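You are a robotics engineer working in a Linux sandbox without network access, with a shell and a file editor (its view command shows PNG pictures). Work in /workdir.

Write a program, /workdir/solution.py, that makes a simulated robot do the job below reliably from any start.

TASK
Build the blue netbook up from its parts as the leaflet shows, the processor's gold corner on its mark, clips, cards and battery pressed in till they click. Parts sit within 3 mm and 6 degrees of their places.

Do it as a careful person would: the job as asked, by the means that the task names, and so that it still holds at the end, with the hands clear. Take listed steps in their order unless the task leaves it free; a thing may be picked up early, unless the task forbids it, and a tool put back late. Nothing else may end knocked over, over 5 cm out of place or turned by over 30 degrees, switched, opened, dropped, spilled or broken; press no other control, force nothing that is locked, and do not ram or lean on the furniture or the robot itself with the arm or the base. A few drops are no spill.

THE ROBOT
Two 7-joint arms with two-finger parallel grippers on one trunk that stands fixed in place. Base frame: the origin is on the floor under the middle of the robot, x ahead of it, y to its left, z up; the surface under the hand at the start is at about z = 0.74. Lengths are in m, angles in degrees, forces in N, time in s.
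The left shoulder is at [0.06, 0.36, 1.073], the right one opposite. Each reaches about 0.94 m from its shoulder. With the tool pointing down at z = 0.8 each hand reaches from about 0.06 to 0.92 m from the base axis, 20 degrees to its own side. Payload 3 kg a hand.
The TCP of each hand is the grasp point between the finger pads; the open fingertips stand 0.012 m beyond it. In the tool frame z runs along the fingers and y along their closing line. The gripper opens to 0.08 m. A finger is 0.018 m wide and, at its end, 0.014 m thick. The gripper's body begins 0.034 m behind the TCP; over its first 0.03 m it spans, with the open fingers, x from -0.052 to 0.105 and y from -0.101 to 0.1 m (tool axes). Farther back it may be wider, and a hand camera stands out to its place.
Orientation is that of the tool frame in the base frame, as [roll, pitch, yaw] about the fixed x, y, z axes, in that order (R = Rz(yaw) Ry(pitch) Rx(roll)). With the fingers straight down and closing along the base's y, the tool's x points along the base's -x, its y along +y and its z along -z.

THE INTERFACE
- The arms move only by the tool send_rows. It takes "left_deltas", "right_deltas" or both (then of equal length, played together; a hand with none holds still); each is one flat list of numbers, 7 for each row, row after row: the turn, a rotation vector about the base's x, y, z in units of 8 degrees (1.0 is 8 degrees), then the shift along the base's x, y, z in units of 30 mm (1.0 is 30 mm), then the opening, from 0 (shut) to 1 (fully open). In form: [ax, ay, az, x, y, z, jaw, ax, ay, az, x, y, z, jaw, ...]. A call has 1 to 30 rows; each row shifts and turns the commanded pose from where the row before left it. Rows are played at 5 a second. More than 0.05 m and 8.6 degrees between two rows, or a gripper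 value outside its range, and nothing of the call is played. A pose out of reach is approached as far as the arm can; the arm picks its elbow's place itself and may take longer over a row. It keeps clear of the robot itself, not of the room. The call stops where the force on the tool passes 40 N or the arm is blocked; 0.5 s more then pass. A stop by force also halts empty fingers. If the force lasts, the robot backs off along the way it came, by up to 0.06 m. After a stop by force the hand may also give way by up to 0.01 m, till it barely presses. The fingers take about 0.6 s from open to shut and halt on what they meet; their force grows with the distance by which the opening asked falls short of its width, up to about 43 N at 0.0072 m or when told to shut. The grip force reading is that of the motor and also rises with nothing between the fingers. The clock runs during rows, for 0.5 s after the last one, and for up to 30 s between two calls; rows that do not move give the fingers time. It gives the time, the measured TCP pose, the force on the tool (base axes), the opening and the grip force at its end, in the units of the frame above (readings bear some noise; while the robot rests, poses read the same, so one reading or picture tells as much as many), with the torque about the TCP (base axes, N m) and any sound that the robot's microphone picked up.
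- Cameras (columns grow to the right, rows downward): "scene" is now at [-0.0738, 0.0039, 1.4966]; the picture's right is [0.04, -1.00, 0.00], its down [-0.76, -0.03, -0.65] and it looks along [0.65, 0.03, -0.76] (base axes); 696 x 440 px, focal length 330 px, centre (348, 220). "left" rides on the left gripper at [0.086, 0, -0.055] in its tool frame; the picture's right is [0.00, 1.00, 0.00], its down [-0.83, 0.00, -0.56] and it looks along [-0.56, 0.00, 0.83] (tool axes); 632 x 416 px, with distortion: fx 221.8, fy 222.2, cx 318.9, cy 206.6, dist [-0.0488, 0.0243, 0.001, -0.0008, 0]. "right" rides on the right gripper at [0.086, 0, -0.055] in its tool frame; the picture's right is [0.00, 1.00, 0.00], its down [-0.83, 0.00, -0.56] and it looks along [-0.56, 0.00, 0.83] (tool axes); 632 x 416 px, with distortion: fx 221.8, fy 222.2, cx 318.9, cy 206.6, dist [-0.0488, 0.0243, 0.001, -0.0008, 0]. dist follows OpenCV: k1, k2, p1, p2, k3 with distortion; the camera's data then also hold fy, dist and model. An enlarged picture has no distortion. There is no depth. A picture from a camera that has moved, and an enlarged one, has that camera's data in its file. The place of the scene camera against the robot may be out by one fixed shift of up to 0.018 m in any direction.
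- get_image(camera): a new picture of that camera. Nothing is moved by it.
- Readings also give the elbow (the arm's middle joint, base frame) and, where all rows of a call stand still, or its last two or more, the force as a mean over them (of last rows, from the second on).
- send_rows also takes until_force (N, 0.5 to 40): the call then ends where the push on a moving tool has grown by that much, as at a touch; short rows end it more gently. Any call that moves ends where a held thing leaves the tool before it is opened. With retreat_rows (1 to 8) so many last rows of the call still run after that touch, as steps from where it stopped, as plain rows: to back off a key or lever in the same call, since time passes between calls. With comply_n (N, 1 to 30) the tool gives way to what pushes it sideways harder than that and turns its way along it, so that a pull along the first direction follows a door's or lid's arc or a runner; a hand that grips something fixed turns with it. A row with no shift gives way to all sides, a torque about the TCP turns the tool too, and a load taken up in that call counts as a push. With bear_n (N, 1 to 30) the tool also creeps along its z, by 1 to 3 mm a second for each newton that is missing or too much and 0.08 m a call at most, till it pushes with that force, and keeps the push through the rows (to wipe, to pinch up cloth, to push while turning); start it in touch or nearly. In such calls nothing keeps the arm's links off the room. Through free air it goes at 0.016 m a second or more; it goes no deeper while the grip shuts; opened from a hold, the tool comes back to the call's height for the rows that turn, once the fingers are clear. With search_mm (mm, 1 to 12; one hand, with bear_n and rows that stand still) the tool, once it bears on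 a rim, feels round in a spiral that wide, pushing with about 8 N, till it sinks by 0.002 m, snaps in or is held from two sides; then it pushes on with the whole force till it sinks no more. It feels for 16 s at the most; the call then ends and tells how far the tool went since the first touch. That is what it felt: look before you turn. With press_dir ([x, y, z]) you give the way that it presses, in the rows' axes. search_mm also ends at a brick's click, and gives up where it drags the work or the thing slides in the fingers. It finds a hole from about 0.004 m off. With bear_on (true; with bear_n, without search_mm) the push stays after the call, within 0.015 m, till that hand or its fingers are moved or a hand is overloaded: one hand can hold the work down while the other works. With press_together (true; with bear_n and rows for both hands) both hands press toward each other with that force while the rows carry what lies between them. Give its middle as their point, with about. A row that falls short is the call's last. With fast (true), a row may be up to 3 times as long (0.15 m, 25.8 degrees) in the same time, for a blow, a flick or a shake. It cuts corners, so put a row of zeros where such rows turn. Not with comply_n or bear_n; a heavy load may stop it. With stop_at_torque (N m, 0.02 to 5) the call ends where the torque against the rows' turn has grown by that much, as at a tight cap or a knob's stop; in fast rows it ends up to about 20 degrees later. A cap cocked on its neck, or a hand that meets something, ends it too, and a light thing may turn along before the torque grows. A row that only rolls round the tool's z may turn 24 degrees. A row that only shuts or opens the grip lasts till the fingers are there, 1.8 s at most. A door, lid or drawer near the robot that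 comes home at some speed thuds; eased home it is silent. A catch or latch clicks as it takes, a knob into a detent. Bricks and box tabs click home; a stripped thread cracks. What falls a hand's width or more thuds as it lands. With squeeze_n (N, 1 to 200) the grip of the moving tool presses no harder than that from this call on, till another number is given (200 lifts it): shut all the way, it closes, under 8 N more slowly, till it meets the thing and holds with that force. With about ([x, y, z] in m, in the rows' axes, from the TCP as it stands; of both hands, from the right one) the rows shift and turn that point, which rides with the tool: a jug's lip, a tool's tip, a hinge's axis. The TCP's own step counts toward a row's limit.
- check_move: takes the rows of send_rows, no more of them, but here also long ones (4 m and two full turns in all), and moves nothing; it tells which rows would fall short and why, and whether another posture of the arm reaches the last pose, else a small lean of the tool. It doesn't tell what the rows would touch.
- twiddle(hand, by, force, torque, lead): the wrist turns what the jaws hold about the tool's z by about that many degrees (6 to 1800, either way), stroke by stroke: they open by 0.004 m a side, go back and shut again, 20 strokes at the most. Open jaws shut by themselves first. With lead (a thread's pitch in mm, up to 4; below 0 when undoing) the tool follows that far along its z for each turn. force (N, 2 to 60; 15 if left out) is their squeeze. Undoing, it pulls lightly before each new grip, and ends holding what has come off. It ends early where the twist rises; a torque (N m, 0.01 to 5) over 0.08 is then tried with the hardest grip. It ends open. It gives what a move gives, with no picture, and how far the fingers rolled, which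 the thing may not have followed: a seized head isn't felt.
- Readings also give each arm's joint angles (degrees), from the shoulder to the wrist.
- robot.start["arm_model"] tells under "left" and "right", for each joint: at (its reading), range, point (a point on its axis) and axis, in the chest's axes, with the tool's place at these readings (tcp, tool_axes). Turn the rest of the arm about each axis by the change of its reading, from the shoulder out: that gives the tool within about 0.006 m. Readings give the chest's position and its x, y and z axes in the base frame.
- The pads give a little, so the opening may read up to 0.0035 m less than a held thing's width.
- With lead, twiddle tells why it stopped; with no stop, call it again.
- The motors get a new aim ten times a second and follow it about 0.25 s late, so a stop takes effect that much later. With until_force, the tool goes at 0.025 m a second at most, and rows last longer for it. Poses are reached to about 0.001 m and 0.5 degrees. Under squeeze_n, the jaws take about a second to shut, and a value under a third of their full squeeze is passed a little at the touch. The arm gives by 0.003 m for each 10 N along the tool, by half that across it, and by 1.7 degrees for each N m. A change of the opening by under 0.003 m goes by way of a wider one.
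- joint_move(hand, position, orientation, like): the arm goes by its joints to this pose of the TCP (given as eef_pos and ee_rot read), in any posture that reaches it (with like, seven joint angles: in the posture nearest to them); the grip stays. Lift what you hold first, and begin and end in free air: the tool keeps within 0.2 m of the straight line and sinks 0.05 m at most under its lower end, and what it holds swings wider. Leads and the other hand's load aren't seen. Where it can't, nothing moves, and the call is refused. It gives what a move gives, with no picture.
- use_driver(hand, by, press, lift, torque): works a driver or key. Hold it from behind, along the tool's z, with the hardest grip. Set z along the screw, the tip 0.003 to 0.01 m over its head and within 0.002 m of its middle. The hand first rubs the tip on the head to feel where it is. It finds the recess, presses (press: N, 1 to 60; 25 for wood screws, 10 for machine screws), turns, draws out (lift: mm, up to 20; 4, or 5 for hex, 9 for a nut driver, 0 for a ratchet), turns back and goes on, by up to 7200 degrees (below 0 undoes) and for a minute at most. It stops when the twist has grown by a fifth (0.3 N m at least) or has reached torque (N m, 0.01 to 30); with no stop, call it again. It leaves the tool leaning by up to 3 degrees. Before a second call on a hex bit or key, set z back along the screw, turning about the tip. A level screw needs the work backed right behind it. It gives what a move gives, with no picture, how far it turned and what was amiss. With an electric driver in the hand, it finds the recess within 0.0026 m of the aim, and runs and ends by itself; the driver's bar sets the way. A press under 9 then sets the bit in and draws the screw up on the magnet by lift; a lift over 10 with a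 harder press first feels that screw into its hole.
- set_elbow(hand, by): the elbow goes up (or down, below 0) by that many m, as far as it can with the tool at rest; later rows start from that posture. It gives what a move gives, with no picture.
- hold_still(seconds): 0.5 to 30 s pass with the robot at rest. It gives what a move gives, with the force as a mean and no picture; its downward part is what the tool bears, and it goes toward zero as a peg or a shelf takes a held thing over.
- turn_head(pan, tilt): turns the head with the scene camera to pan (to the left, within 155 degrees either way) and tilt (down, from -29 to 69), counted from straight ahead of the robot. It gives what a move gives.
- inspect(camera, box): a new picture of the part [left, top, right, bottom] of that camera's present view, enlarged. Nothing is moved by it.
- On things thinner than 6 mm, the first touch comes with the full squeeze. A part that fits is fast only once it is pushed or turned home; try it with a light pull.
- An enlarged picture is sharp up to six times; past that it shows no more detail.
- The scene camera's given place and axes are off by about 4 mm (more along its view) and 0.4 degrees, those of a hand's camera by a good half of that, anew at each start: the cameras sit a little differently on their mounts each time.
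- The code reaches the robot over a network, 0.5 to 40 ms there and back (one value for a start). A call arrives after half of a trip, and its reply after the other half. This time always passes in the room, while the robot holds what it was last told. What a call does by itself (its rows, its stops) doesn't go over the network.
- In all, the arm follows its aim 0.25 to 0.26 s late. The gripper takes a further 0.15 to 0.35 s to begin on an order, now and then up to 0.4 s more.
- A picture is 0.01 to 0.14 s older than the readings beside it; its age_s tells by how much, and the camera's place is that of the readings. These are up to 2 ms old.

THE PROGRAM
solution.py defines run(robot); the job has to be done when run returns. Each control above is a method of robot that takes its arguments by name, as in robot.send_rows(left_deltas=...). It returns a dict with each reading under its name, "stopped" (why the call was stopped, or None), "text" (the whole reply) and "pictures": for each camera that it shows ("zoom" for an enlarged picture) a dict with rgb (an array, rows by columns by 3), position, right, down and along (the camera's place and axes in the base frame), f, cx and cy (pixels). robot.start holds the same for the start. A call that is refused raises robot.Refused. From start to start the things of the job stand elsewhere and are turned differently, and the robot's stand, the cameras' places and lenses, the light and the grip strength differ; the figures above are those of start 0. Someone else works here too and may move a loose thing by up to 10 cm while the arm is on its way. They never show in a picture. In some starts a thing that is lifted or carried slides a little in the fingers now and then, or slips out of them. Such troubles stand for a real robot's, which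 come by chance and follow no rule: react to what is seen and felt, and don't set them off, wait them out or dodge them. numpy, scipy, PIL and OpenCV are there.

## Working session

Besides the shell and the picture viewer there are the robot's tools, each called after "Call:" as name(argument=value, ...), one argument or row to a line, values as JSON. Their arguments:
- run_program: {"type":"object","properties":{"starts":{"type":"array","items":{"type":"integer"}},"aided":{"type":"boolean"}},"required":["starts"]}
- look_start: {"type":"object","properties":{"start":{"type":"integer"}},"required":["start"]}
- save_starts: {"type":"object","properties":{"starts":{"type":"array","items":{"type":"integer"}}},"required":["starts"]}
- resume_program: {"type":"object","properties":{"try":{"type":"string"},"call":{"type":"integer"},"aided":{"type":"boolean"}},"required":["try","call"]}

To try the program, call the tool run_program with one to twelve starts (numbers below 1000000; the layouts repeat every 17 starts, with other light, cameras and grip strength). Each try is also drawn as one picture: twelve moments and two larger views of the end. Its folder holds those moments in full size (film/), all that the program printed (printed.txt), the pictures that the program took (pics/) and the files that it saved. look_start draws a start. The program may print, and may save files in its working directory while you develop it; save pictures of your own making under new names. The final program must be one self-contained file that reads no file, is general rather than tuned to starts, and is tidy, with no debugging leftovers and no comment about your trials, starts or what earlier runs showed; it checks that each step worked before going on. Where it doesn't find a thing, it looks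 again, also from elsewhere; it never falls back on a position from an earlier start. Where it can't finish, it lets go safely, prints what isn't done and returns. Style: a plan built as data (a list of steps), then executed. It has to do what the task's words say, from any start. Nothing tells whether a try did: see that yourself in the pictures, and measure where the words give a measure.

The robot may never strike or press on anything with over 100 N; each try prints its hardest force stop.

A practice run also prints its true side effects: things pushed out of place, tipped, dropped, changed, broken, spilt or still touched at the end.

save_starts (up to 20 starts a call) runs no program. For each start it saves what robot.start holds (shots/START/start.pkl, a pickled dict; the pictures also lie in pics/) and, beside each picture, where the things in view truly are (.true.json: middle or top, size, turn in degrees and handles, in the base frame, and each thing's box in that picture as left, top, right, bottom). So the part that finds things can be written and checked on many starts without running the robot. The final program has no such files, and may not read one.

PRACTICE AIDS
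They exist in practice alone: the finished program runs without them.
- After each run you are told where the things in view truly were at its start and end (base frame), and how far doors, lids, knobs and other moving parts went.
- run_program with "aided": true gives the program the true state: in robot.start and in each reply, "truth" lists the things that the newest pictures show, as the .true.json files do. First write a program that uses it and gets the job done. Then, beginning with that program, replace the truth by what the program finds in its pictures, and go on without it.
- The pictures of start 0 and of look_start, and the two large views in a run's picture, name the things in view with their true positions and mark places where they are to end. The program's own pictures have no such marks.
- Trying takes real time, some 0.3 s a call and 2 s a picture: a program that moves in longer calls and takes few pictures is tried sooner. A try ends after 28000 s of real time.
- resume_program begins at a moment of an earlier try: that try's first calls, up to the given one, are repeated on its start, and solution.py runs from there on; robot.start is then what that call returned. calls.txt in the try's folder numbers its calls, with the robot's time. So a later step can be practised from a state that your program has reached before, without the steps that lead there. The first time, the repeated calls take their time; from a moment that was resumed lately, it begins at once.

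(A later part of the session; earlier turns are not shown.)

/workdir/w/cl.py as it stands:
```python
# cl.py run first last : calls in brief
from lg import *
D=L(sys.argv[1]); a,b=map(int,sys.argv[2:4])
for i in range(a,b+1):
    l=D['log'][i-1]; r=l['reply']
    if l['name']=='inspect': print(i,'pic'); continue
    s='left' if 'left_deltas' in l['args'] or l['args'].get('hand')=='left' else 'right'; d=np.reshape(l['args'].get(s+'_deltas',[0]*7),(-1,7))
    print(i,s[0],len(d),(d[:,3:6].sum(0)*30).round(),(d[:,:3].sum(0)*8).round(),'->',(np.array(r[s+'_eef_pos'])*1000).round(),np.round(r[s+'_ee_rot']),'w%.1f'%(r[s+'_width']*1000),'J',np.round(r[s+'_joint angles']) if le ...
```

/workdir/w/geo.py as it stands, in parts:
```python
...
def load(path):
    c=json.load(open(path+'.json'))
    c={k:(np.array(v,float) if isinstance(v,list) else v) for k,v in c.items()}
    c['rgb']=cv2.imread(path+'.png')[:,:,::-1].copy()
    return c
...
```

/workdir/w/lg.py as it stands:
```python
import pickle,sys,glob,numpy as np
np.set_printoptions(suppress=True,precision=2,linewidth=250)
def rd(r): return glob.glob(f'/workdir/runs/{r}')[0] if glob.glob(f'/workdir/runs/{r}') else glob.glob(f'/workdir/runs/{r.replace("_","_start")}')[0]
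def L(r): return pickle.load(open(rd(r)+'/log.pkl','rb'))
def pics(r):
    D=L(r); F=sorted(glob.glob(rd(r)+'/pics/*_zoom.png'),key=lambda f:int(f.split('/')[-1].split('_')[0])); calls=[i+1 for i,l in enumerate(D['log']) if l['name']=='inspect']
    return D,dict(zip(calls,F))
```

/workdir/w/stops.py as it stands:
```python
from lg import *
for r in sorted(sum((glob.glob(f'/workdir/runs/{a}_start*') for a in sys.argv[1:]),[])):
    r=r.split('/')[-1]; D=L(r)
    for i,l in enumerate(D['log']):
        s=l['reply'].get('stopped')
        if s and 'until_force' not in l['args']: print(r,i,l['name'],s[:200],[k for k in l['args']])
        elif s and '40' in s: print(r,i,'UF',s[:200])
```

```bash
cd /workdir/w; python3 - <<'E'
import pickle,pprint
s=pickle.load(open('../shots/0/start.pkl','rb'))
pprint.pprint(s['arm_model'],width=200)
E
cat ../src/a_shapes.py
```

```text
{'left': {'at': [9.67, -1.04, 5.5, 133.34, 0.13, 47.7, 15.11],
          'axis': [[0.0, 0.0, -1.0], [0.168, 0.9858, 0.0], [0.0179, -0.0031, -0.9998], [0.2617, 0.9651, 0.0017], [-0.7141, 0.1924, 0.6731], [0.2602, 0.9656, 0.0], [0.0, 0.0, 1.0]],
          'point': [[0.06, 0.36, 0.0], [0.06, 0.36, 0.0], [0.0543, 0.361, 0.3159], [0.134, 0.3394, 0.3174], [0.4617, 0.2508, 0.12], [0.4617, 0.2508, 0.12], [0.5467, 0.228, 0.013]],
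          'range': [[-164.0, 164.0], [-99.0, 99.0], [-164.0, 164.0], [6.0, 174.0], [-164.0, 164.0], [-33.0, 179.0], [-209.0, 119.0]],
          'slides': [False, False, False, False, False, False, False],
          'tcp': [0.5467, 0.228, -0.087],
          'tool_axes': [[-1.0, -0.0004, 0.0], [-0.0004, 1.0, 0.0], [0.0, 0.0, -1.0]]},
 'right': {'at': [6.28, -6.68, 5.62, 133.33, 0.82, 53.32, 11.36],
           'axis': [[0.0, 0.0, 1.0], [-0.1094, 0.994, 0.0], [-0.1157, -0.0127, 0.9932], [-0.2056, 0.9786, -0.0114], [0.7863, 0.1582, -0.5973], [-0.1973, 0.9804, 0.0], [0.0001, 0.0, -1.0]],
           'point': [[0.06, -0.36, 0.0], [0.06, -0.36, 0.0], [0.0234, -0.364, 0.3139], [0.1036, -0.3471, 0.3234], [0.4536, -0.2754, 0.1602], [0.4536, -0.2754, 0.1602], [0.5399, -0.2581, 0.0532]],
           'range': [[-164.0, 164.0], [-99.0, 99.0], [-164.0, 164.0], [6.0, 174.0], [-164.0, 164.0], [-33.0, 179.0], [-209.0, 119.0]],
           'slides': [False, False, False, False, False, False, False],
           'tcp': [0.5399, -0.2581, -0.0468],
           'tool_axes': [[-1.0, -0.0003, -0.0001], [-0.0003, 1.0, 0.0], [0.0001, 0.0, -1.0]]}}
"""Build the blue netbook up from its parts.

PLAN lists the leaflet's steps. The hand cameras survey the table, and each part is found by fitting the edges of its
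shape to the pictures. For each step the robot looks at the part, does what it needs next (carry it, lay it down for
another grip, slide it or press it) and looks again, till the part is seen in its seat and, if it has a latch, has been
heard to click.

Lengths are in mm, angles in degrees, poses are 4 x 4 matrices in the base frame.
"""
import re
from collections import Counter
from dataclasses import dataclass, field
from functools import partial
from itertools import cycle, dropwhile, islice, product, takewhile
from operator import attrgetter, itemgetter

import cv2
import numpy as np
from numpy.linalg import inv, norm
from scipy.ndimage import gaussian_filter1d
from scipy.optimize import least_squares
from scipy.spatial import ConvexHull
from scipy.spatial.transform import Rotation

TABLE = 740.0  # the height of the table top
TRAY = 11.0  # how far over it the parts on a tray lie
ZENITH = np.array([0, 0, 1e4])


# ---------------------------------------------------------------- poses

def wrap(angle):
    return (angle + 180) % 360 - 180


def turn(vector):
    return Rotation.from_rotvec(vector, degrees=True).as_matrix()


def turn_of(matrix):
    return Rotation.from_matrix(matrix).as_rotvec(degrees=True)


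def rigid(position, rotation):
    pose = np.eye(4)
    pose[:3, :3], pose[:3, 3] = rotation, position
    return pose


def at(x=0, y=0, z=0, yaw=0):
    return rigid((x, y, z), turn([0, 0, yaw]))


def twist(change):
    """The pose of a shift (three numbers) and a rotation vector (three more)."""
    return rigid(change[:3], turn(change[3:6]))


def apply(pose, points):
    return np.asarray(points) @ pose[:3, :3].T + pose[:3, 3]


def yaw_of(pose):
    return np.degrees(np.arctan2(pose[1, 0] - pose[0, 1], pose[0, 0] + pose[1, 1]))


def raised(pose, height):
    return at(z=height) @ pose


def levelled(pose):
    return at(*pose[:3, 3], yaw_of(pose))


def tilt_of(pose):
    return np.degrees(np.arccos(np.clip(pose[2, 2], -1, 1)))


def level_grid(xs, ys, z):
    return np.stack(np.meshgrid(xs, ys, [float(z)]), -1)[:, :, 0]


# ---------------------------------------------------------------- shapes of the parts

GROUND, SHADE, UNKNOWN = (165, 167, 168), (26, 24, 26), (np.nan,) * 3
BLUE, FLOOR, BLACK, WHITE = (70, 90, 140), (138, 135, 136), (52, 51, 52), (238, 230, 220)
GREEN, GOLD, YELLOW, BROWN = (58, 105, 68), (195, 160, 85), (245, 195, 60), (75, 55, 40)
GREY, DARK, SILVER, COPPER = (100, 100, 104), (80, 78, 80), (175, 175, 180), (175, 95, 42)
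RED, PURPLE, NAVY, RUST, FINS = (198, 60, 55), (100, 68, 142), (60, 88, 155), (165, 62, 58), (130, 62, 28)


def prism(outline, low, high, colour):
    """A convex upright solid, as (top corners, bottom corners, colour)."""
    ones = np.ones(len(outline))
    return np.c_[outline, high * ones], np.c_[outline, low * ones], colour


def box(x0, x1, y0, y1, low, high, colour):
    return prism([(x0, y0), (x1, y0), (x1, y1), (x0, y1)], low, high, colour)


def arc(x, y, rx, ry, first=0, last=337.5, count=16):
    angles = np.radians(np.linspace(first, last, count))
    return [(x + rx * np.cos(a), y + ry * np.sin(a)) for a in angles]


def disc(x, y, radius, low, high, colour):
    return prism(arc(x, y, radius * 1.012, radius * 1.012), low, high, colour)


def rounded(half_x, half_y, radius):
    x, y = half_x - radius, half_y - radius
    corners = ((x, y), (-x, y), (-x, -y), (x, -y))
    return [p for k, c in enumerate(corners) for p in arc(*c, radius, radius, 90 * k, 90 * k + 90, 4)]


def guides(x, y, half_x, half_y, leg, low, high, colour, wall=2.0):
    """The four L-shaped corner guides round a seat of that half size."""
    solids = []
    for sx in (-1, 1):
        for sy in (-1, 1):
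            cx, cy = x + sx * (half_x + wall), y + sy * (half_y + wall)
            solids += [box(cx, cx - sx * leg, cy, cy - sy * wall, low, high, colour),
                       box(cx, cx - sx * wall, cy, cy - sy * leg, low, high, colour)]
    return solids


def slot(x, y, half_x, half_y, low):
    """The rails, guides and connector that take a card."""
    rails = [box(x + s * (half_x - 7), x + s * (half_x - 1), y - half_y + 1, y + half_y - 1,
                 low, low + 4, BLACK) for s in (-1, 1)]
    plug = box(x - half_x + 5, x + half_x - 5, y + half_y + 0.5, y + half_y + 4, low, low + 5, WHITE)
    return rails + [plug] + guides(x, y, half_x + 0.3, half_y + 0.3, 7, low, low + 6.6, BLACK)


def chassis_solids():
    def rim(y):
        return np.interp(y, (-92.5, 33), (14.8, 26.7))

    def ring(half_x, half_y, radius):
        points = rounded(half_x, half_y, radius)
        return points[:8] + [(-half_x, 33)] + points[8:] + [(half_x, 33)]

    outer, inner = ring(135.1, 92.6, 8), ring(131, 88.3, 4)
    solids = [prism(inner, 0, 10.4, FLOOR), box(76, 126, 20, 84, 10, 16, BLUE), disc(-102, 34, 12.4, 10, 20.2, BLACK)]
    for k in range(len(outer)):
        quad = np.array([outer[k - 1], outer[k], inner[k], inner[k - 1]])
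        solids.append(prism(quad, 1, rim(quad[:, 1]), BLUE))
    pins = [(-121, 56, 1.7, 23.2), (-85, 72, 1.7, 23.2), (-121, 56, 3.8, 17), (-85, 72, 3.8, 17),
            (-121, 72, 2.5, 17), (-85, 56, 2.5, 17), (112, 10, 1.7, 19), (-112, 10, 1.7, 19), (-112, -30, 1.7, 19),
            *((x, 26.1, 1.7, 19) for x in (-62, -18, 18, 62)), *((x, -66, 1.7, 19) for x in (-124, -86, 86, 124))]
    solids += [prism(arc(x, y, r, r, 0, 300, 6), top - 6.2, top, UNKNOWN) for x, y, r, top in pins]
    solids += guides(0, -64, 75.3, 21.3, 10, 10, 14.5, UNKNOWN)
    return solids + slot(101, 66, 21, 11, 16) + slot(101, 35, 15, 11, 16)


def board_solids():
    solids = [box(-120, 120, -28, 28, 0, 1.6, GREEN), box(-18, 18, -18, 18, 1.6, 3.6, BROWN),
              box(-13.3, 13.3, -13.3, 13.3, 3.6, 3.85, GOLD), box(20, 34, -27.7, -22.1, 1.6, 3.9, WHITE),
              prism([(-14.3, -14.3), (-5.3, -14.3), (-14.3, -5.3)], 3.6, 3.9, YELLOW),
              prism([(-17.8, -18.2), (-23.2, -18.2), (-17.8, -23.5)], 1.6, 1.65, YELLOW)]
    for x, y in ((112, 20), (-112, 20), (-112, -20)):
        solids += [disc(x, y, 3.9, 1.6, 1.62, GOLD), disc(x, y, 2.1, 1.6, 1.64, GREY)]
    for x in (-91.4, -61.4, 52.7, 82.8):
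        solids.append(box(x, x + 9, -23.8, -14.8, 1.6, 3.1, GREY))
    for x in (-76.4, -46.4, 37.7, 67.7):
        solids.append(box(x, x + 9, -23.8, -14.8, 1.6, 2.4, BLACK))
    for s in (-1, 1):
        solids += slot(70 * s, 6, 34, 15, 0.02) + [disc(26 * s, 0, 3.2, 1.6, 7.0, GREY)]
        solids.append(prism(arc(26 * s, 0, 1.7, 1.7, 0, 300, 6), 7, 13, UNKNOWN))
    return solids + guides(0, 0, 15.3, 15.3, 9.9, 3.6, 5.4, BROWN)


def processor_solids():
    return [box(-15, 15, -15, 15, 0, 1.3, GREEN), prism(rounded(11.4, 11.4, 2), 1.3, 3.0, SILVER),
            prism([(-15, -15), (-5, -15), (-15, -5)], 1.3, 3.4, YELLOW)]


def fan_solids():
    body = prism([(26, 25), (-26, 25)] + arc(0, 0, 26, 25, 180, 360, 13), 0, 10, DARK)
    ears = [disc(22 * s, -20.8, 4.6, 0, 3.4, DARK) for s in (-1, 1)]
    return [body, *ears, disc(0, 0, 18.8, 10, 10.02, SHADE), disc(0, 0, 6.9, 10, 10.04, WHITE)]


def sink_solids():
    solids = [box(-16.1, 16.1, -16.1, 16.1, 0, 2, COPPER), box(-5.1, 5.1, -12, 90, 3.2, 3.6, COPPER),
              box(-65.3, 65.3, 85.6, 95.4, 3.2, 3.6, COPPER), box(-65.2, 65.2, 84.7, 96.3, -10.4, 2.6, FINS)]
    for s in (-1, 1):
        solids += [box(16 * s, 26 * s, -3.5, 3.5, 0, 1.6, SILVER), disc(26 * s, 0, 5.3, 0, 1.6, SILVER)]
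    return solids


def card_solids(half_x, half_y, colour, chip_x, chip_y, label_x, label_y):
    return [box(-half_x, half_x, -half_y, half_y, 1.2, 2.4, colour), box(-chip_x, chip_x, *chip_y, 0, 3.6, BLACK),
            box(-label_x, label_x, *label_y, 3.6, 3.62, WHITE),
            *(box(1.5 - half_x, half_x - 1.5, half_y - 4.3, half_y - 0.2, z, z + 0.02, GOLD) for z in (1.18, 2.4))]


def usb_solids():
    solids = [box(-23, 23, -13, 13, 0, 1.6, PURPLE), box(7, 12, -11, 2, 1.6, 3.3, WHITE)]
    for s in (-1, 1):
        solids += [box(-11.1, 4.1, 0.7 * s, 12.2 * s, 1.6, 6.9, SILVER),
                   disc(18 * s, 8 * s, 3.9, 1.6, 1.62, GOLD), disc(18 * s, 8 * s, 2.2, 1.6, 1.64, BLACK)]
    return solids


def speaker_solids():
    ears = [disc(19 * s, 0, 4.7, 0, 4.4, NAVY) for s in (-1, 1)]
    return [prism(rounded(15, 11, 3), 0, 9.5, DARK), *ears, prism(rounded(11.7, 7.7, 7), 9.5, 9.8, BLACK),
            prism(rounded(7.3, 3.8, 3.6), 9.8, 10.05, SILVER)]


def battery_solids():
    return [box(-75, 75, -21, 21, 0, 10.4, BLACK), box(20, 34, 25, 31, 4, 9, WHITE),
            box(32.5, 57, -12.5, 5.5, 10.4, 10.42, WHITE)]


class Shape:
    """A set of coloured convex solids. shade: how bright their sides are.

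    points, tangents: strung along their edges. surface: those points, and more all over their tops.
    """

    def __init__(self, solids, shade=0.42):
        self.solids, self.shade, corners = solids, shade, [np.vstack(solid[:2]) for solid in solids]
        hulls = [np.unique(ConvexHull(c).equations.round(5), axis=0) for c in corners]
        most = max(map(len, hulls))
        self.planes = np.array([np.resize(h, (most, 4)) for h in hulls])
        self.bounds = np.array([(c.min(0), c.max(0)) for c in corners])
        self.colours = np.array([solid[2] for solid in solids], float)
        self.low, self.high = self.bounds[:, 0].min(0), self.bounds[:, 1].max(0)
        self.middle = (self.low + self.high) / 2
        self.radius = max(norm(c[:, :2] - self.middle[:2], axis=1).max() for c in corners)
        spacing = np.clip(self.radius / 35, 0.6, 2.5)
        points, tangents = [], []
        for top, bottom, _ in solids:
            for loop in (top, bottom) if top[0, 2] - bottom[0, 2] > 0.5 else (top,):
                for a, b in zip(loop, np.roll(loop, 1, axis=0)):
                    count = max(1, round(norm(b - a) / spacing))
                    points += [a + (b - a) * (k + 0.5) / count for k in range(count)]
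                    tangents += [(b - a) / norm(b - a)] * count
        self.points, self.tangents = np.array(points), np.array(tangents)
        grid = level_grid(*(np.arange(self.low[k] + 3, self.high[k], 6) for k in (0, 1)), 0).reshape(-1, 3)
        grid[:, 2] = ZENITH[2] * (1 - self.cast(ZENITH, grid - ZENITH)[0])
        self.surface = np.vstack([self.points, grid[np.isfinite(grid[:, 2])]])

    def cast(self, origin, rays, up=(0, 0, 1)):
        """Where each ray first meets the shape, in lengths of the ray, and the colour there, lit from up."""
        centres, radii = self.bounds.mean(1) - origin, norm(self.bounds[:, 1] - self.bounds[:, 0], axis=1) / 2
        along = rays / norm(rays, axis=1, keepdims=True) @ centres.T
        ray, solid = np.nonzero((centres ** 2).sum(1) - along ** 2 < radii ** 2)
        slope = np.einsum('pkj,pj->pk', self.planes[solid, :, :3], rays[ray]) + 1e-12
        cross = -(self.planes[..., :3] @ origin + self.planes[..., 3])[solid] / slope
        entries = np.where(slope < 0, cross, 0)
        enter, leave = entries.max(1, initial=0), np.where(slope > 0, cross, np.inf).min(1, initial=np.inf)
        hits = np.flatnonzero(enter < leave)
        hits = hits[np.argsort(-enter[hits])]
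        facing_up = self.planes[solid[hits], entries[hits].argmax(1), :3] @ up > 0.5
        depth, colour = np.full(len(rays), np.inf), np.tile(np.float64(GROUND), (len(rays), 1))
        depth[ray[hits]] = enter[hits]
        colour[ray[hits]] = self.colours[solid[hits]] * np.where(facing_up, 1, self.shade)[:, None]
        return depth, colour


def joined(bodies):
    """Posed shapes as one shape."""
    return Shape([(apply(pose, top), apply(pose, bottom), colour)
                  for shape, pose in bodies for top, bottom, colour in shape.solids])


def cast(bodies, origin, rays, backdrop=()):
    """Where each ray first meets one of the posed shapes, and the colour there, or else that of the backdrop."""
    depth, ways = np.full(len(rays), np.inf), rays / norm(rays, axis=1, keepdims=True)
    colour = cast(backdrop, origin, rays)[1] if backdrop else np.tile(np.float64(GROUND), (len(rays), 1))
    for shape, pose in bodies:
        middle = apply(pose, shape.middle) - origin
        near = np.flatnonzero(middle @ middle - (ways @ middle) ** 2 < norm(shape.high - shape.middle) ** 2)
        d, c = shape.cast(apply(inv(pose), origin), rays[near] @ pose[:3, :3], pose[2, :3])
        first = d < depth[near]
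        depth[near[first]], colour[near[first]] = d[first], c[first]
    return depth, colour


SHAPES = {
    'chassis': Shape(chassis_solids()),
    'main board': Shape(board_solids()),
    'processor': Shape(processor_solids()),
    'fan': Shape(fan_solids()),
    'heat sink': Shape(sink_solids()),
    'clip': Shape([disc(0, 0, 5.9, 0, 5.6, RED)]),
    'memory module': Shape(card_solids(34, 15, NAVY, 32.5, (-14.2, 8.7), 20.5, (-9.8, 1.2))),
    'wireless card': Shape(card_solids(15, 11, RUST, 13.5, (-10, 5), 9, (-7.3, 0.7))),
    'storage card': Shape(card_solids(21, 11, BLACK, 19.5, (-10, 5), 12.5, (-7.5, 0.5))),
    'clock cell': Shape([disc(0, 0, 9.9, 0, 3.2, YELLOW)], shade=0.9),
    'USB board': Shape(usb_solids()),
    'speaker': Shape(speaker_solids()),
    'battery': Shape(battery_solids()),
}


FINGER = Shape([box(-9.5, 9.5, 0, 15, -0.3, 19, UNKNOWN),
                (box(-11, 11, 8, 28, 0, 37, UNKNOWN)[0], box(-9.5, 9.5, 0, 15, 17, 0, UNKNOWN)[1], UNKNOWN),
                box(-11, 11, 8, 28, 36, 50, UNKNOWN)])
PALM = Shape([box(-13.5, 36, -101, 101, 46.3, 110, UNKNOWN)])
```

```bash
cd /workdir/w; python3 stops.py 030; awk '/STEP fan/{c=1} /STEP heat/{exit} c{print}' ../runs/030_start12/notes.txt | grep -v "three\|close\| seen\|follow\|in hand" | cut -c1-170 | head -50;  awk '/STEP heat/{c=1} /STEP clip/{exit} c{print}' ../runs/030_start12/notes.txt | grep -v "three\|close\| seen\|follow\|in hand" | cut -c1-170 | head -20; awk '/STEP storage/{c=1} /STEP clock/{exit} c{print}' ../runs/030_start12/notes.txt | grep -v "three\|close\| seen\|follow\|in hand" | cut -c1-170 | head -60
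```

```text
030_start12 216 send_rows stopped in row 3 (left hand): the held thing left the tool; the commanded pose is now the measured one ['left_deltas']
030_start12 352 send_rows stopped in row 1 (left hand): the force on the tool passed its limit at 40 N (the readings are from after the stop); the commanded pose is now the measured one ['left_deltas', 'squeeze_n']
030_start12 1132 send_rows stopped in row 4 (right hand): the held thing left the tool; the commanded pose is now the measured one ['right_deltas']
030_start12 1658 send_rows stopped in row 15 (right hand): the held thing left the tool; the commanded pose is now the measured one ['right_deltas']
030_start6 264 send_rows stopped in row 3 (left hand): the held thing left the tool; the commanded pose is now the measured one ['left_deltas']
 197  292 STEP fan (-40, 46.9, 10)
 206  311  examine fan 0.86 [784.83 194.39   0.05   0.17   0.08 -85.31] 0.17 0.76
 206  311  move left 0.00 (0, 2, 4, 90, 52) 0.00 0 0
 216  323  grip -0.50 [-0.61  0.1  -0.4   0.1  -0.2   0.2 ] [-0.4  0.  -0.8]
 217  325 SETBACK the fan slipped out of the fingers
 224  333   seek fan 2.61 [785. 196. 740.   0.   0. -85.]
 224  333   seek fan 2.54 [785. 196. 740.  -0.   0. -85.]
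 230  351  examine fan 0.81 [785.17 196.23  -0.22   0.24  -0.12 -84.94] 0.24 0.75
 230  351  move left 0.00 (0, 2, 4, 90, 52) 0.00 0 0
 235  358 SETBACK the hand doesn't get there
 242  366  examine fan 0.95 [785.19 196.21   0.07  -0.09  -0.05 -85.02] 0.09 0.78
 242  366  move left 0.00 (0, 2, 4, 90, 52) 0.00 0 0
 252  380  grip -1.20 [-0.41  1.27 -0.1  -0.1  -0.1   0.12] [ 0.5  0.5 -1.3]
 265  394   lower 0 [-0.01 -0.25  0.17 -0.28 -0.02 -0.17] [-0.4  0.4  0.2] [] 0
 275  404  examine fan 0.87 [588.29   1.79  10.31   0.02  -0.35 179.69] 0.23 0.49
 275  404  seat fan [ 0.66 -0.05  0.29 -0.22 -0.02 -0.81] True
 275  404 STEP fan (40, 46.9, 10)
 281  415  examine fan 0.96 [ 642.71  294.     -0.32    0.1    -0.06 -101.66] 0.10 0.77
 281  415  move left 2.00 (0, -4.2, 5, 90, 52) 0.00 0 1.00
 289  426  grip -1.10 [-1.4   0.61  0.4   0.1  -0.1   0.33] [-0.2  0.   0.2]
 292  430 INJECT fan [533.  60. 793.]
 293  433 SETBACK the fan slipped out of the fingers
 299  441   seek fan 2.08 [ 564.  117.  755.    0.    2. -149.]
 299  441   seek fan 2.04 [ 564.  117.  755.    0.    2. -149.]
 307  460  examine fan 0.84 [ 563.83  116.64   14.31    0.67    2.06 -149.29] 1.60 0.63
 307  460  move left 2.01 (0, -4.2, 5, 90, 52) 0.00 0 1.00
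 316  473  grip -0.80 [-0.86 -1.26 -0.35 -0.1  -0.03  0.17] [-0.6  0.   0.8]
 329  485   lower 1.00 [-0.52  0.28  1.47 -0.19 -0.03 -0.16] [ 0.9 -0.6  0.3] [] 0
 339  495  examine fan 0.82 [ 507.67    1.13   10.14    0.04   -0.27 -179.12] 0.18 0.40
 339  495  seat fan [-0.69 -0.04  0.13  0.18  0.02  0.58] True
 339  495 STEP heat sink (0, 0, 7.1)
 345  505  examine heat sink 0.91 [392.58 237.15   5.89   3.08  -3.2  -89.42] 4.01 0.29
 345  505  move left 0.36 (0, 68, 1, 90, 9) 0.00 0 0.30
 353  516  grip 2.30 [ 1.03 -0.8   0.05 -0.08  0.08 -0.05] [-0.3  0.   0.6]
 355  518 SETBACK the heat sink wasn't gripped
 361  526  examine heat sink 0.85 [392.66 237.07   6.18   3.04  -3.11 -89.5 ] 3.92 0.19
 361  526  move left 1.36 (0, 50, 1, 90, 9) 0.00 0 0.30
 369  536  grip 0.30 [ 1.1  -0.07  0.73 -0.06  0.04  0.35] [ 0.  -0.1  0.3]
 372  541 INJECT heat sink [547.   8. 802.]
 373  543 SETBACK the heat sink slipped out of the fingers
 380  552   seek heat sink 2.02 [ 519.   99.  753.    1.  -15. -165.]
 380  552   seek heat sink 2.01 [ 519.   99.  753.    2.  -15. -165.]
 388  562  examine heat sink 0.74 [ 519.06   99.04   13.7     1.32  -14.71 -165.45] 10.13 0.28
 388  562  move left 2.63 (0, 50, 1, 90, 9) 8.00 0.61 0.35
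 396  572  grip 0.30 [ 0.39  0.51  0.7  -0.03  0.13 -0.28] [ 1.  -0.6  1.2]
 410  585   lower 0 [ 1.72 -0.47  1.18  0.13 -0.08  0.14] [ 0.8  0.4 -0.3] [] 0
 420  596  examine heat sink 0.78 [ 546.81   57.4    19.34   -0.08    0.07 -179.61] 0.07 0.29
 420  596  seat heat sink [ 0.32  0.51  0.6  -0.05 -0.06  0.12] True
 727  994 STEP storage card (101, 66, 20)
 733 1002  examine storage card 0.73 [ 605.03 -112.55   10.8    -1.65    1.28  -80.99] 1.92 0.68
 733 1002  move right 6.41 (0, 0, 0.3, 0, 22) 0.00 0 6.40
 741 1012  grip -0.90 [ 0.55  1.25  0.3  -0.3   0.   -0.07] [ 0.  -0.1 -0.9]
 744 1018 INJECT storage card [447. -20. 785.]
 745 1019 SETBACK the storage card slipped out of the fingers
 751 1027   seek storage card 2.15 [459. -25. 763.  -9.   8. 161.]
 751 1027   seek storage card 2.02 [459. -25. 763. -10.   8. 161.]
 759 1039  examine storage card 0.79 [458.8  -24.55  21.28 -10.54   9.98 159.99] 10.22 0.57
 759 1039  seat storage card [-12.92   4.82   1.2    7.07   7.43 -19.61] False
 759 1039  nudge
 759 1039  slide right 2.30 [-12.5   21.65   0.  ]
 763 1049  touch [-24.6    4.57  -1.1   -0.07  -0.1    0.27] [-0.5 -0.2  0.8] ['snap'] 5
 764 1052  slid [ 0.82  0.07 -1.57 -0.17 -0.1   0.17] [ 0.2 -1.9  3.6] ['snap'] 5
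 773 1060  examine storage card 0.33 [445.06  -6.8   16.4   -2.92  -8.72 -18.7 ] 9.15 0.34
 773 1060  tumbled 0.64 [444.97 -13.72  20.86 172.22 -29.37  16.07] 168.55 0.92
 773 1060  seat storage card [  -1.24   -1.52   -6.29  -27.84 -167.06   -6.7 ] False
 773 1060  nudge
 779 1069   seek chassis 1.52 [546.  49. 740.   0.  -0. 180.]
 828 1114 SETBACK the storage card can't be got at
 836 1132  examine storage card 0.60 [444.16 -13.86  21.73 171.9  -29.45  16.87] 167.97 0.40
 836 1132  tumbled 0.56 [445.78 -14.67  18.62 -14.75   6.23 160.16] 11.26 0.95
 836 1132  seat storage card [ -0.97  -1.75  -1.45   4.37  10.43 -18.72] False
 836 1132  nudge
 842 1141   seek chassis 1.55 [546.  49. 740.   0.  -0. 180.]
 891 1188 SETBACK the storage card can't be got at
 899 1207  examine storage card 0.71 [453.74 -17.47  19.45 -13.98   5.66 159.89] 10.62 0.55
 899 1207  seat storage card [ -8.86   0.9   -0.61   3.97   9.91 -19.02] False
 899 1207  nudge
 899 1207  slide right 19.74 [12.99  7.5   0.  ]
 904 1214  touch [ 9.72 11.08 -3.45 -0.13 -0.19  0.19] [-0.3 -0.4  1.1] ['snap'] 5
 905 1217  slid [ 1.    1.11  0.93  0.07 -0.19  0.19] [-3.3 -2.1  4.3] ['snap'] 5
 914 1223  examine storage card 0.68 [460.   -17.37  20.67 -14.95   4.53 160.9 ] 10.95 0.49
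 914 1223  seat storage card [-12.34   2.31   0.6    3.16  10.53 -18.05] False
 914 1223  nudge
 914 1223  slide right 19.19 [30.31 17.5   0.  ]
 919 1238  touch [-15.81 -30.51  -4.77  -0.05  -0.04  -0.08] [ 0.4 -0.7  0.1] ['snap'] 5
 920 1242  slid [-0.69  0.54 -0.74 -0.05 -0.04 -0.08] [ 0.1 -1.3  2. ] ['snap'] 5
 931 1255  examine storage card 0.12 [487.02  -6.23  17.61   1.62 -14.8   -8.08] 14.87 -0.26
 931 1255  tumbled 0.32 [477.33 -15.97  25.97  -4.23  67.41 151.31] 47.71 0.42
 937 1276   seek storage card 2.36 [469. -15. 762.  -9.   4. 168.]
 937 1276   seek storage card 2.30 [469. -15. 762.  -9.   5. 168.]
 946 1289  examine storage card 0.85 [468.74 -15.22  21.33 -11.27   9.11 167.18] 9.85 0.59
 946 1289  seat storage card [-15.32   3.55   1.28   6.2    7.68 -12.06] False
 946 1289  nudge
 946 1289  slide right 14.68 [ 7.5  12.99  0.  ]
 951 1296  touch [ 3.65 12.76 -2.33  0.18 -0.18 -0.16] [-0.1  0.   0.5] ['snap'] 5
 952 1299  slid [-0.71 -0.36 -1.45  0.35 -0.19 -0.26] [-1.3 -2.4  3.1] ['snap'] 5
 961 1305  examine storage card 0.44 [470.42  -8.81  20.32  -7.49  -6.41  -9.32] 9.85 0.34
 961 1305  tumbled 0.85 [468.98 -14.87  24.72 171.85 -13.93   9.7 ] 170.26 1.16
 961 1305  seat storage card [ -16.05    4.08   -2.42  -13.78 -172.66  -11.08] False
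 961 1305  nudge
 961 1305  slide right 0.00 [21.65 12.5   0.  ]
 965 1313  touch [18.82 17.3  -0.25  0.2   0.2   0.2 ] [-0.3  0.5 -0.2] ['snap'] 5
 966 1316  slid [ 1.67 -0.21 -2.15  0.3   0.2   0.2 ] [-0.4 -0.4  1.4] ['snap'] 5
 975 1323  examine storage card 0.46 [488.9  -10.4   26.02 176.63   6.94   6.92] 174.55 0.25
 975 1323  tumbled 0.74 [ 477.85  -11.92   22.23    7.2    -4.5  -175.25] 5.54 1.30
 975 1323  seat storage card [-15.5    5.37   2.21   2.95   4.69   4.25] False
 975 1323  drag
 975 1323  slide right 9.48 [51.96 30.    0.  ]
```

```bash
cd /workdir/w; python3 cl.py 030_12 230 238 J | cut -c1-380; python3 cl.py 030_12 345 356 J | cut -c1-300; ls ../runs/030_start9/film; python3 - <<'E'
from lg import *
D=L('030_12'); print(D['log'][352]['reply']['text'])
E
```

```text
230 pic
231 l 2 [ -5.   0. -51.] [ 0. -0.  0.] -> [787. 196. 798.] [ 180.    0. -175.] w60.3 J [18. 56. -8. 74.  8. 50. 14.]   
232 l 1 [ -0.  -0. -12.] [ 0.  0. -0.] -> [787. 196. 787.] [ 180.    0. -175.] w60.3 J [18. 57. -8. 73.  8. 50. 14.]   
233 r 1 [0 0 0] [0 0 0] -> [ 330. -500. 1003.] [180.   0. 180.] w0.2 J [-27. -41.  -1. 166.  -0.  54. -27.]   
234 pic
235 l 5 [  0.   0. -22.] [-0. -0. -0.] -> [788. 196. 763.] [ 180.    0. -175.] w60.3 J [18. 60. -8. 71.  8. 49. 14.]   
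236 l 2 [ 0.  0. 34.] [0. 0. 0.] -> [787. 198. 796.] [ 180.    0. -175.] w60.3 J [18. 56. -8. 73.  8. 51. 14.]   
237 l 8 [ 2.  6. 52.] [-0. -0. 55.] -> [788. 203. 849.] [ 180.    0. -120.] w60.3 J [ 25.  52. -18.  75.  17.  56.  64.]   
238 r 1 [0 0 0] [0 0 0] -> [ 330. -500. 1003.] [180.   0. 180.] w0.2 J [-27. -41.  -1. 166.  -0.  54. -27.]   
345 pic
346 l 6 [ 31.   6. -81.] [  1.  -4. -40.] -> [460. 236. 796.] [-180.    4. -180.] w19.0 J [ -6.  16.  17. 152. -33.  10.  43.]   
347 l 1 [-0.  2. -2.] [ 0. -0.  0.] -> [460. 239. 795.] [-180.    4. -179.] w17.1 J [ -6.  16.  17. 152. -33.  10.  43.]   
348 r 1 [0 0 0] [0 0 0] -> [ 330. -500. 1002.] [180.   0. 180.] w0.2 J [-27. -41.  -1. 166.  -0.  54. -27.]   
349 pic
350 l 5 [ -0.  -1. -22.] [ 0. -0. -0.] -> [458. 239. 774.] [-180.    4. -180.] w17.1 J [ -0.  20.  10. 151. -39.   6.  48.]   
351 l 1 [ 1. -1.  0.] [0. 0. 0.] -> [460. 238. 774.] [-180.    4. -180.] w17.1 J [ -0.  20.  10. 151. -39.   6.  48.]   
352 l 10 [  0.   0. -10.] [0. 0. 0.] -> [460. 237. 765.] [-180.    4. -180.] w17.1 J [  2.  22.   7. 150. -41.   5.  50.] stopped in row 10 (left hand): the force on the tool changed by as muc  
353 l 1 [0. 0. 0.] [0. 0. 0.] -> [460. 237. 765.] [-180.    4. -180.] w11.3 J [  2.  22.   7. 150. -41.   5.  50.] stopped in row 1 (left hand): the force on the tool passed its limit a  
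354 l 1 [0. 0. 0.] [0. 0. 0.] -> [460. 237. 765.] [-180.    4. -180.] w17.0 J [  2.  22.   7. 150. -41.   5.  50.]   
355 l 5 [ 0.  0. 35.] [0. 0. 0.] -> [459. 238. 800.] [-180.    4. -180.] w17.0 J [ -6.  15.  17. 153. -32.  10.  42.]   
356 l 8 [-30.   6.  80.] [  2.   4. -56.] -> [431. 243. 881.] [-180.    0.  124.] w17.0 J [-22.  -6.  41. 158.  10.  27. -45.]   
00_0s.png
01_34s.png
02_72s.png
03_144s.png
04_205s.png
05_318s.png
06_489s.png
07_671s.png
08_895s.png
09_1046s.png
10_1232s.png
11_1435s.png
time_s: 515.6
left_eef_pos: [0.4605, 0.2372, 0.7648]
left_ee_rot: [-179.9, 4.4, -179.5]
left_contact_force: [-0.3, 0.0, 0.6]
left_mean force: [-0.8, 0.5, 1.31]
left_moment: [0.02, 0.02, 0.02]
left_width: 0.0113
left_grip_force: 0.0
left_joint angles: [2.2, 22.2, 7.2, 149.7, -40.8, 5.0, 49.8]
left_elbow: [0.2525, 0.3394, 1.3333]
right_eef_pos: [0.3302, -0.5003, 1.0025]
right_ee_rot: [179.7, 0.1, 180.0]
right_contact_force: [-0.7, 0.3, -0.3]
right_mean force: [0.48, -0.36, 0.57]
right_moment: [0.0, 0.0, 0.03]
right_width: 0.0002
right_grip_force: 16.4
right_joint angles: [-26.7, -40.7, -0.9, 166.4, -0.4, 54.4, -27.2]
right_elbow: [-0.07, -0.2984, 1.3644]
left joints allow a turn about the tool's z of: [280.0, -150.0]
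chest position: [-0.0, -0.0001, 1.073]
chest axes: [[1.0, 0.0, -0.0001], [0.0, 1.0, 0.0], [0.0001, 0.0, 1.0]]
head pan, tilt: [-2.3, 50.3]
stops so far: 1, the hardest at 40 N
stopped in row 1 (left hand): the force on the tool passed its limit at 40 N (the readings are from after the stop); the commanded pose is now the measured one
```

```bash
cd /workdir/w; python3 - <<'E'
import cv2,glob,numpy as np
F=sorted(glob.glob('../runs/030_start0/film/*'))
print(F)
a=cv2.imread('../start0/pics/000_scene.png') if glob.glob('../start0/pics/000_scene.png') else cv2.imread(F[0])
ims=[cv2.imread(F[0]),cv2.imread(F[8]),cv2.imread(sorted(glob.glob('../runs/030_start12/film/*'))[9]),cv2.imread(sorted(glob.glob('../runs/030_start9/film/*'))[9])]
ims=[cv2.resize(i,(900,570),interpolation=cv2.INTER_CUBIC) for i in ims]
cv2.imwrite('a.png',np.vstack([np.hstack(ims[:2]),np.hstack(ims[2:])]))
E
```

```text
['../runs/030_start0/film/00_0s.png', '../runs/030_start0/film/01_23s.png', '../runs/030_start0/film/02_54s.png', '../runs/030_start0/film/03_108s.png', '../runs/030_start0/film/04_137s.png', '../runs/030_start0/film/05_177s.png', '../runs/030_start0/film/06_246s.png', '../runs/030_start0/film/07_305s.png', '../runs/030_start0/film/08_376s.png', '../runs/030_start0/film/09_463s.png', '../runs/030_start0/film/10_601s.png', '../runs/030_start0/film/11_735s.png']
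```

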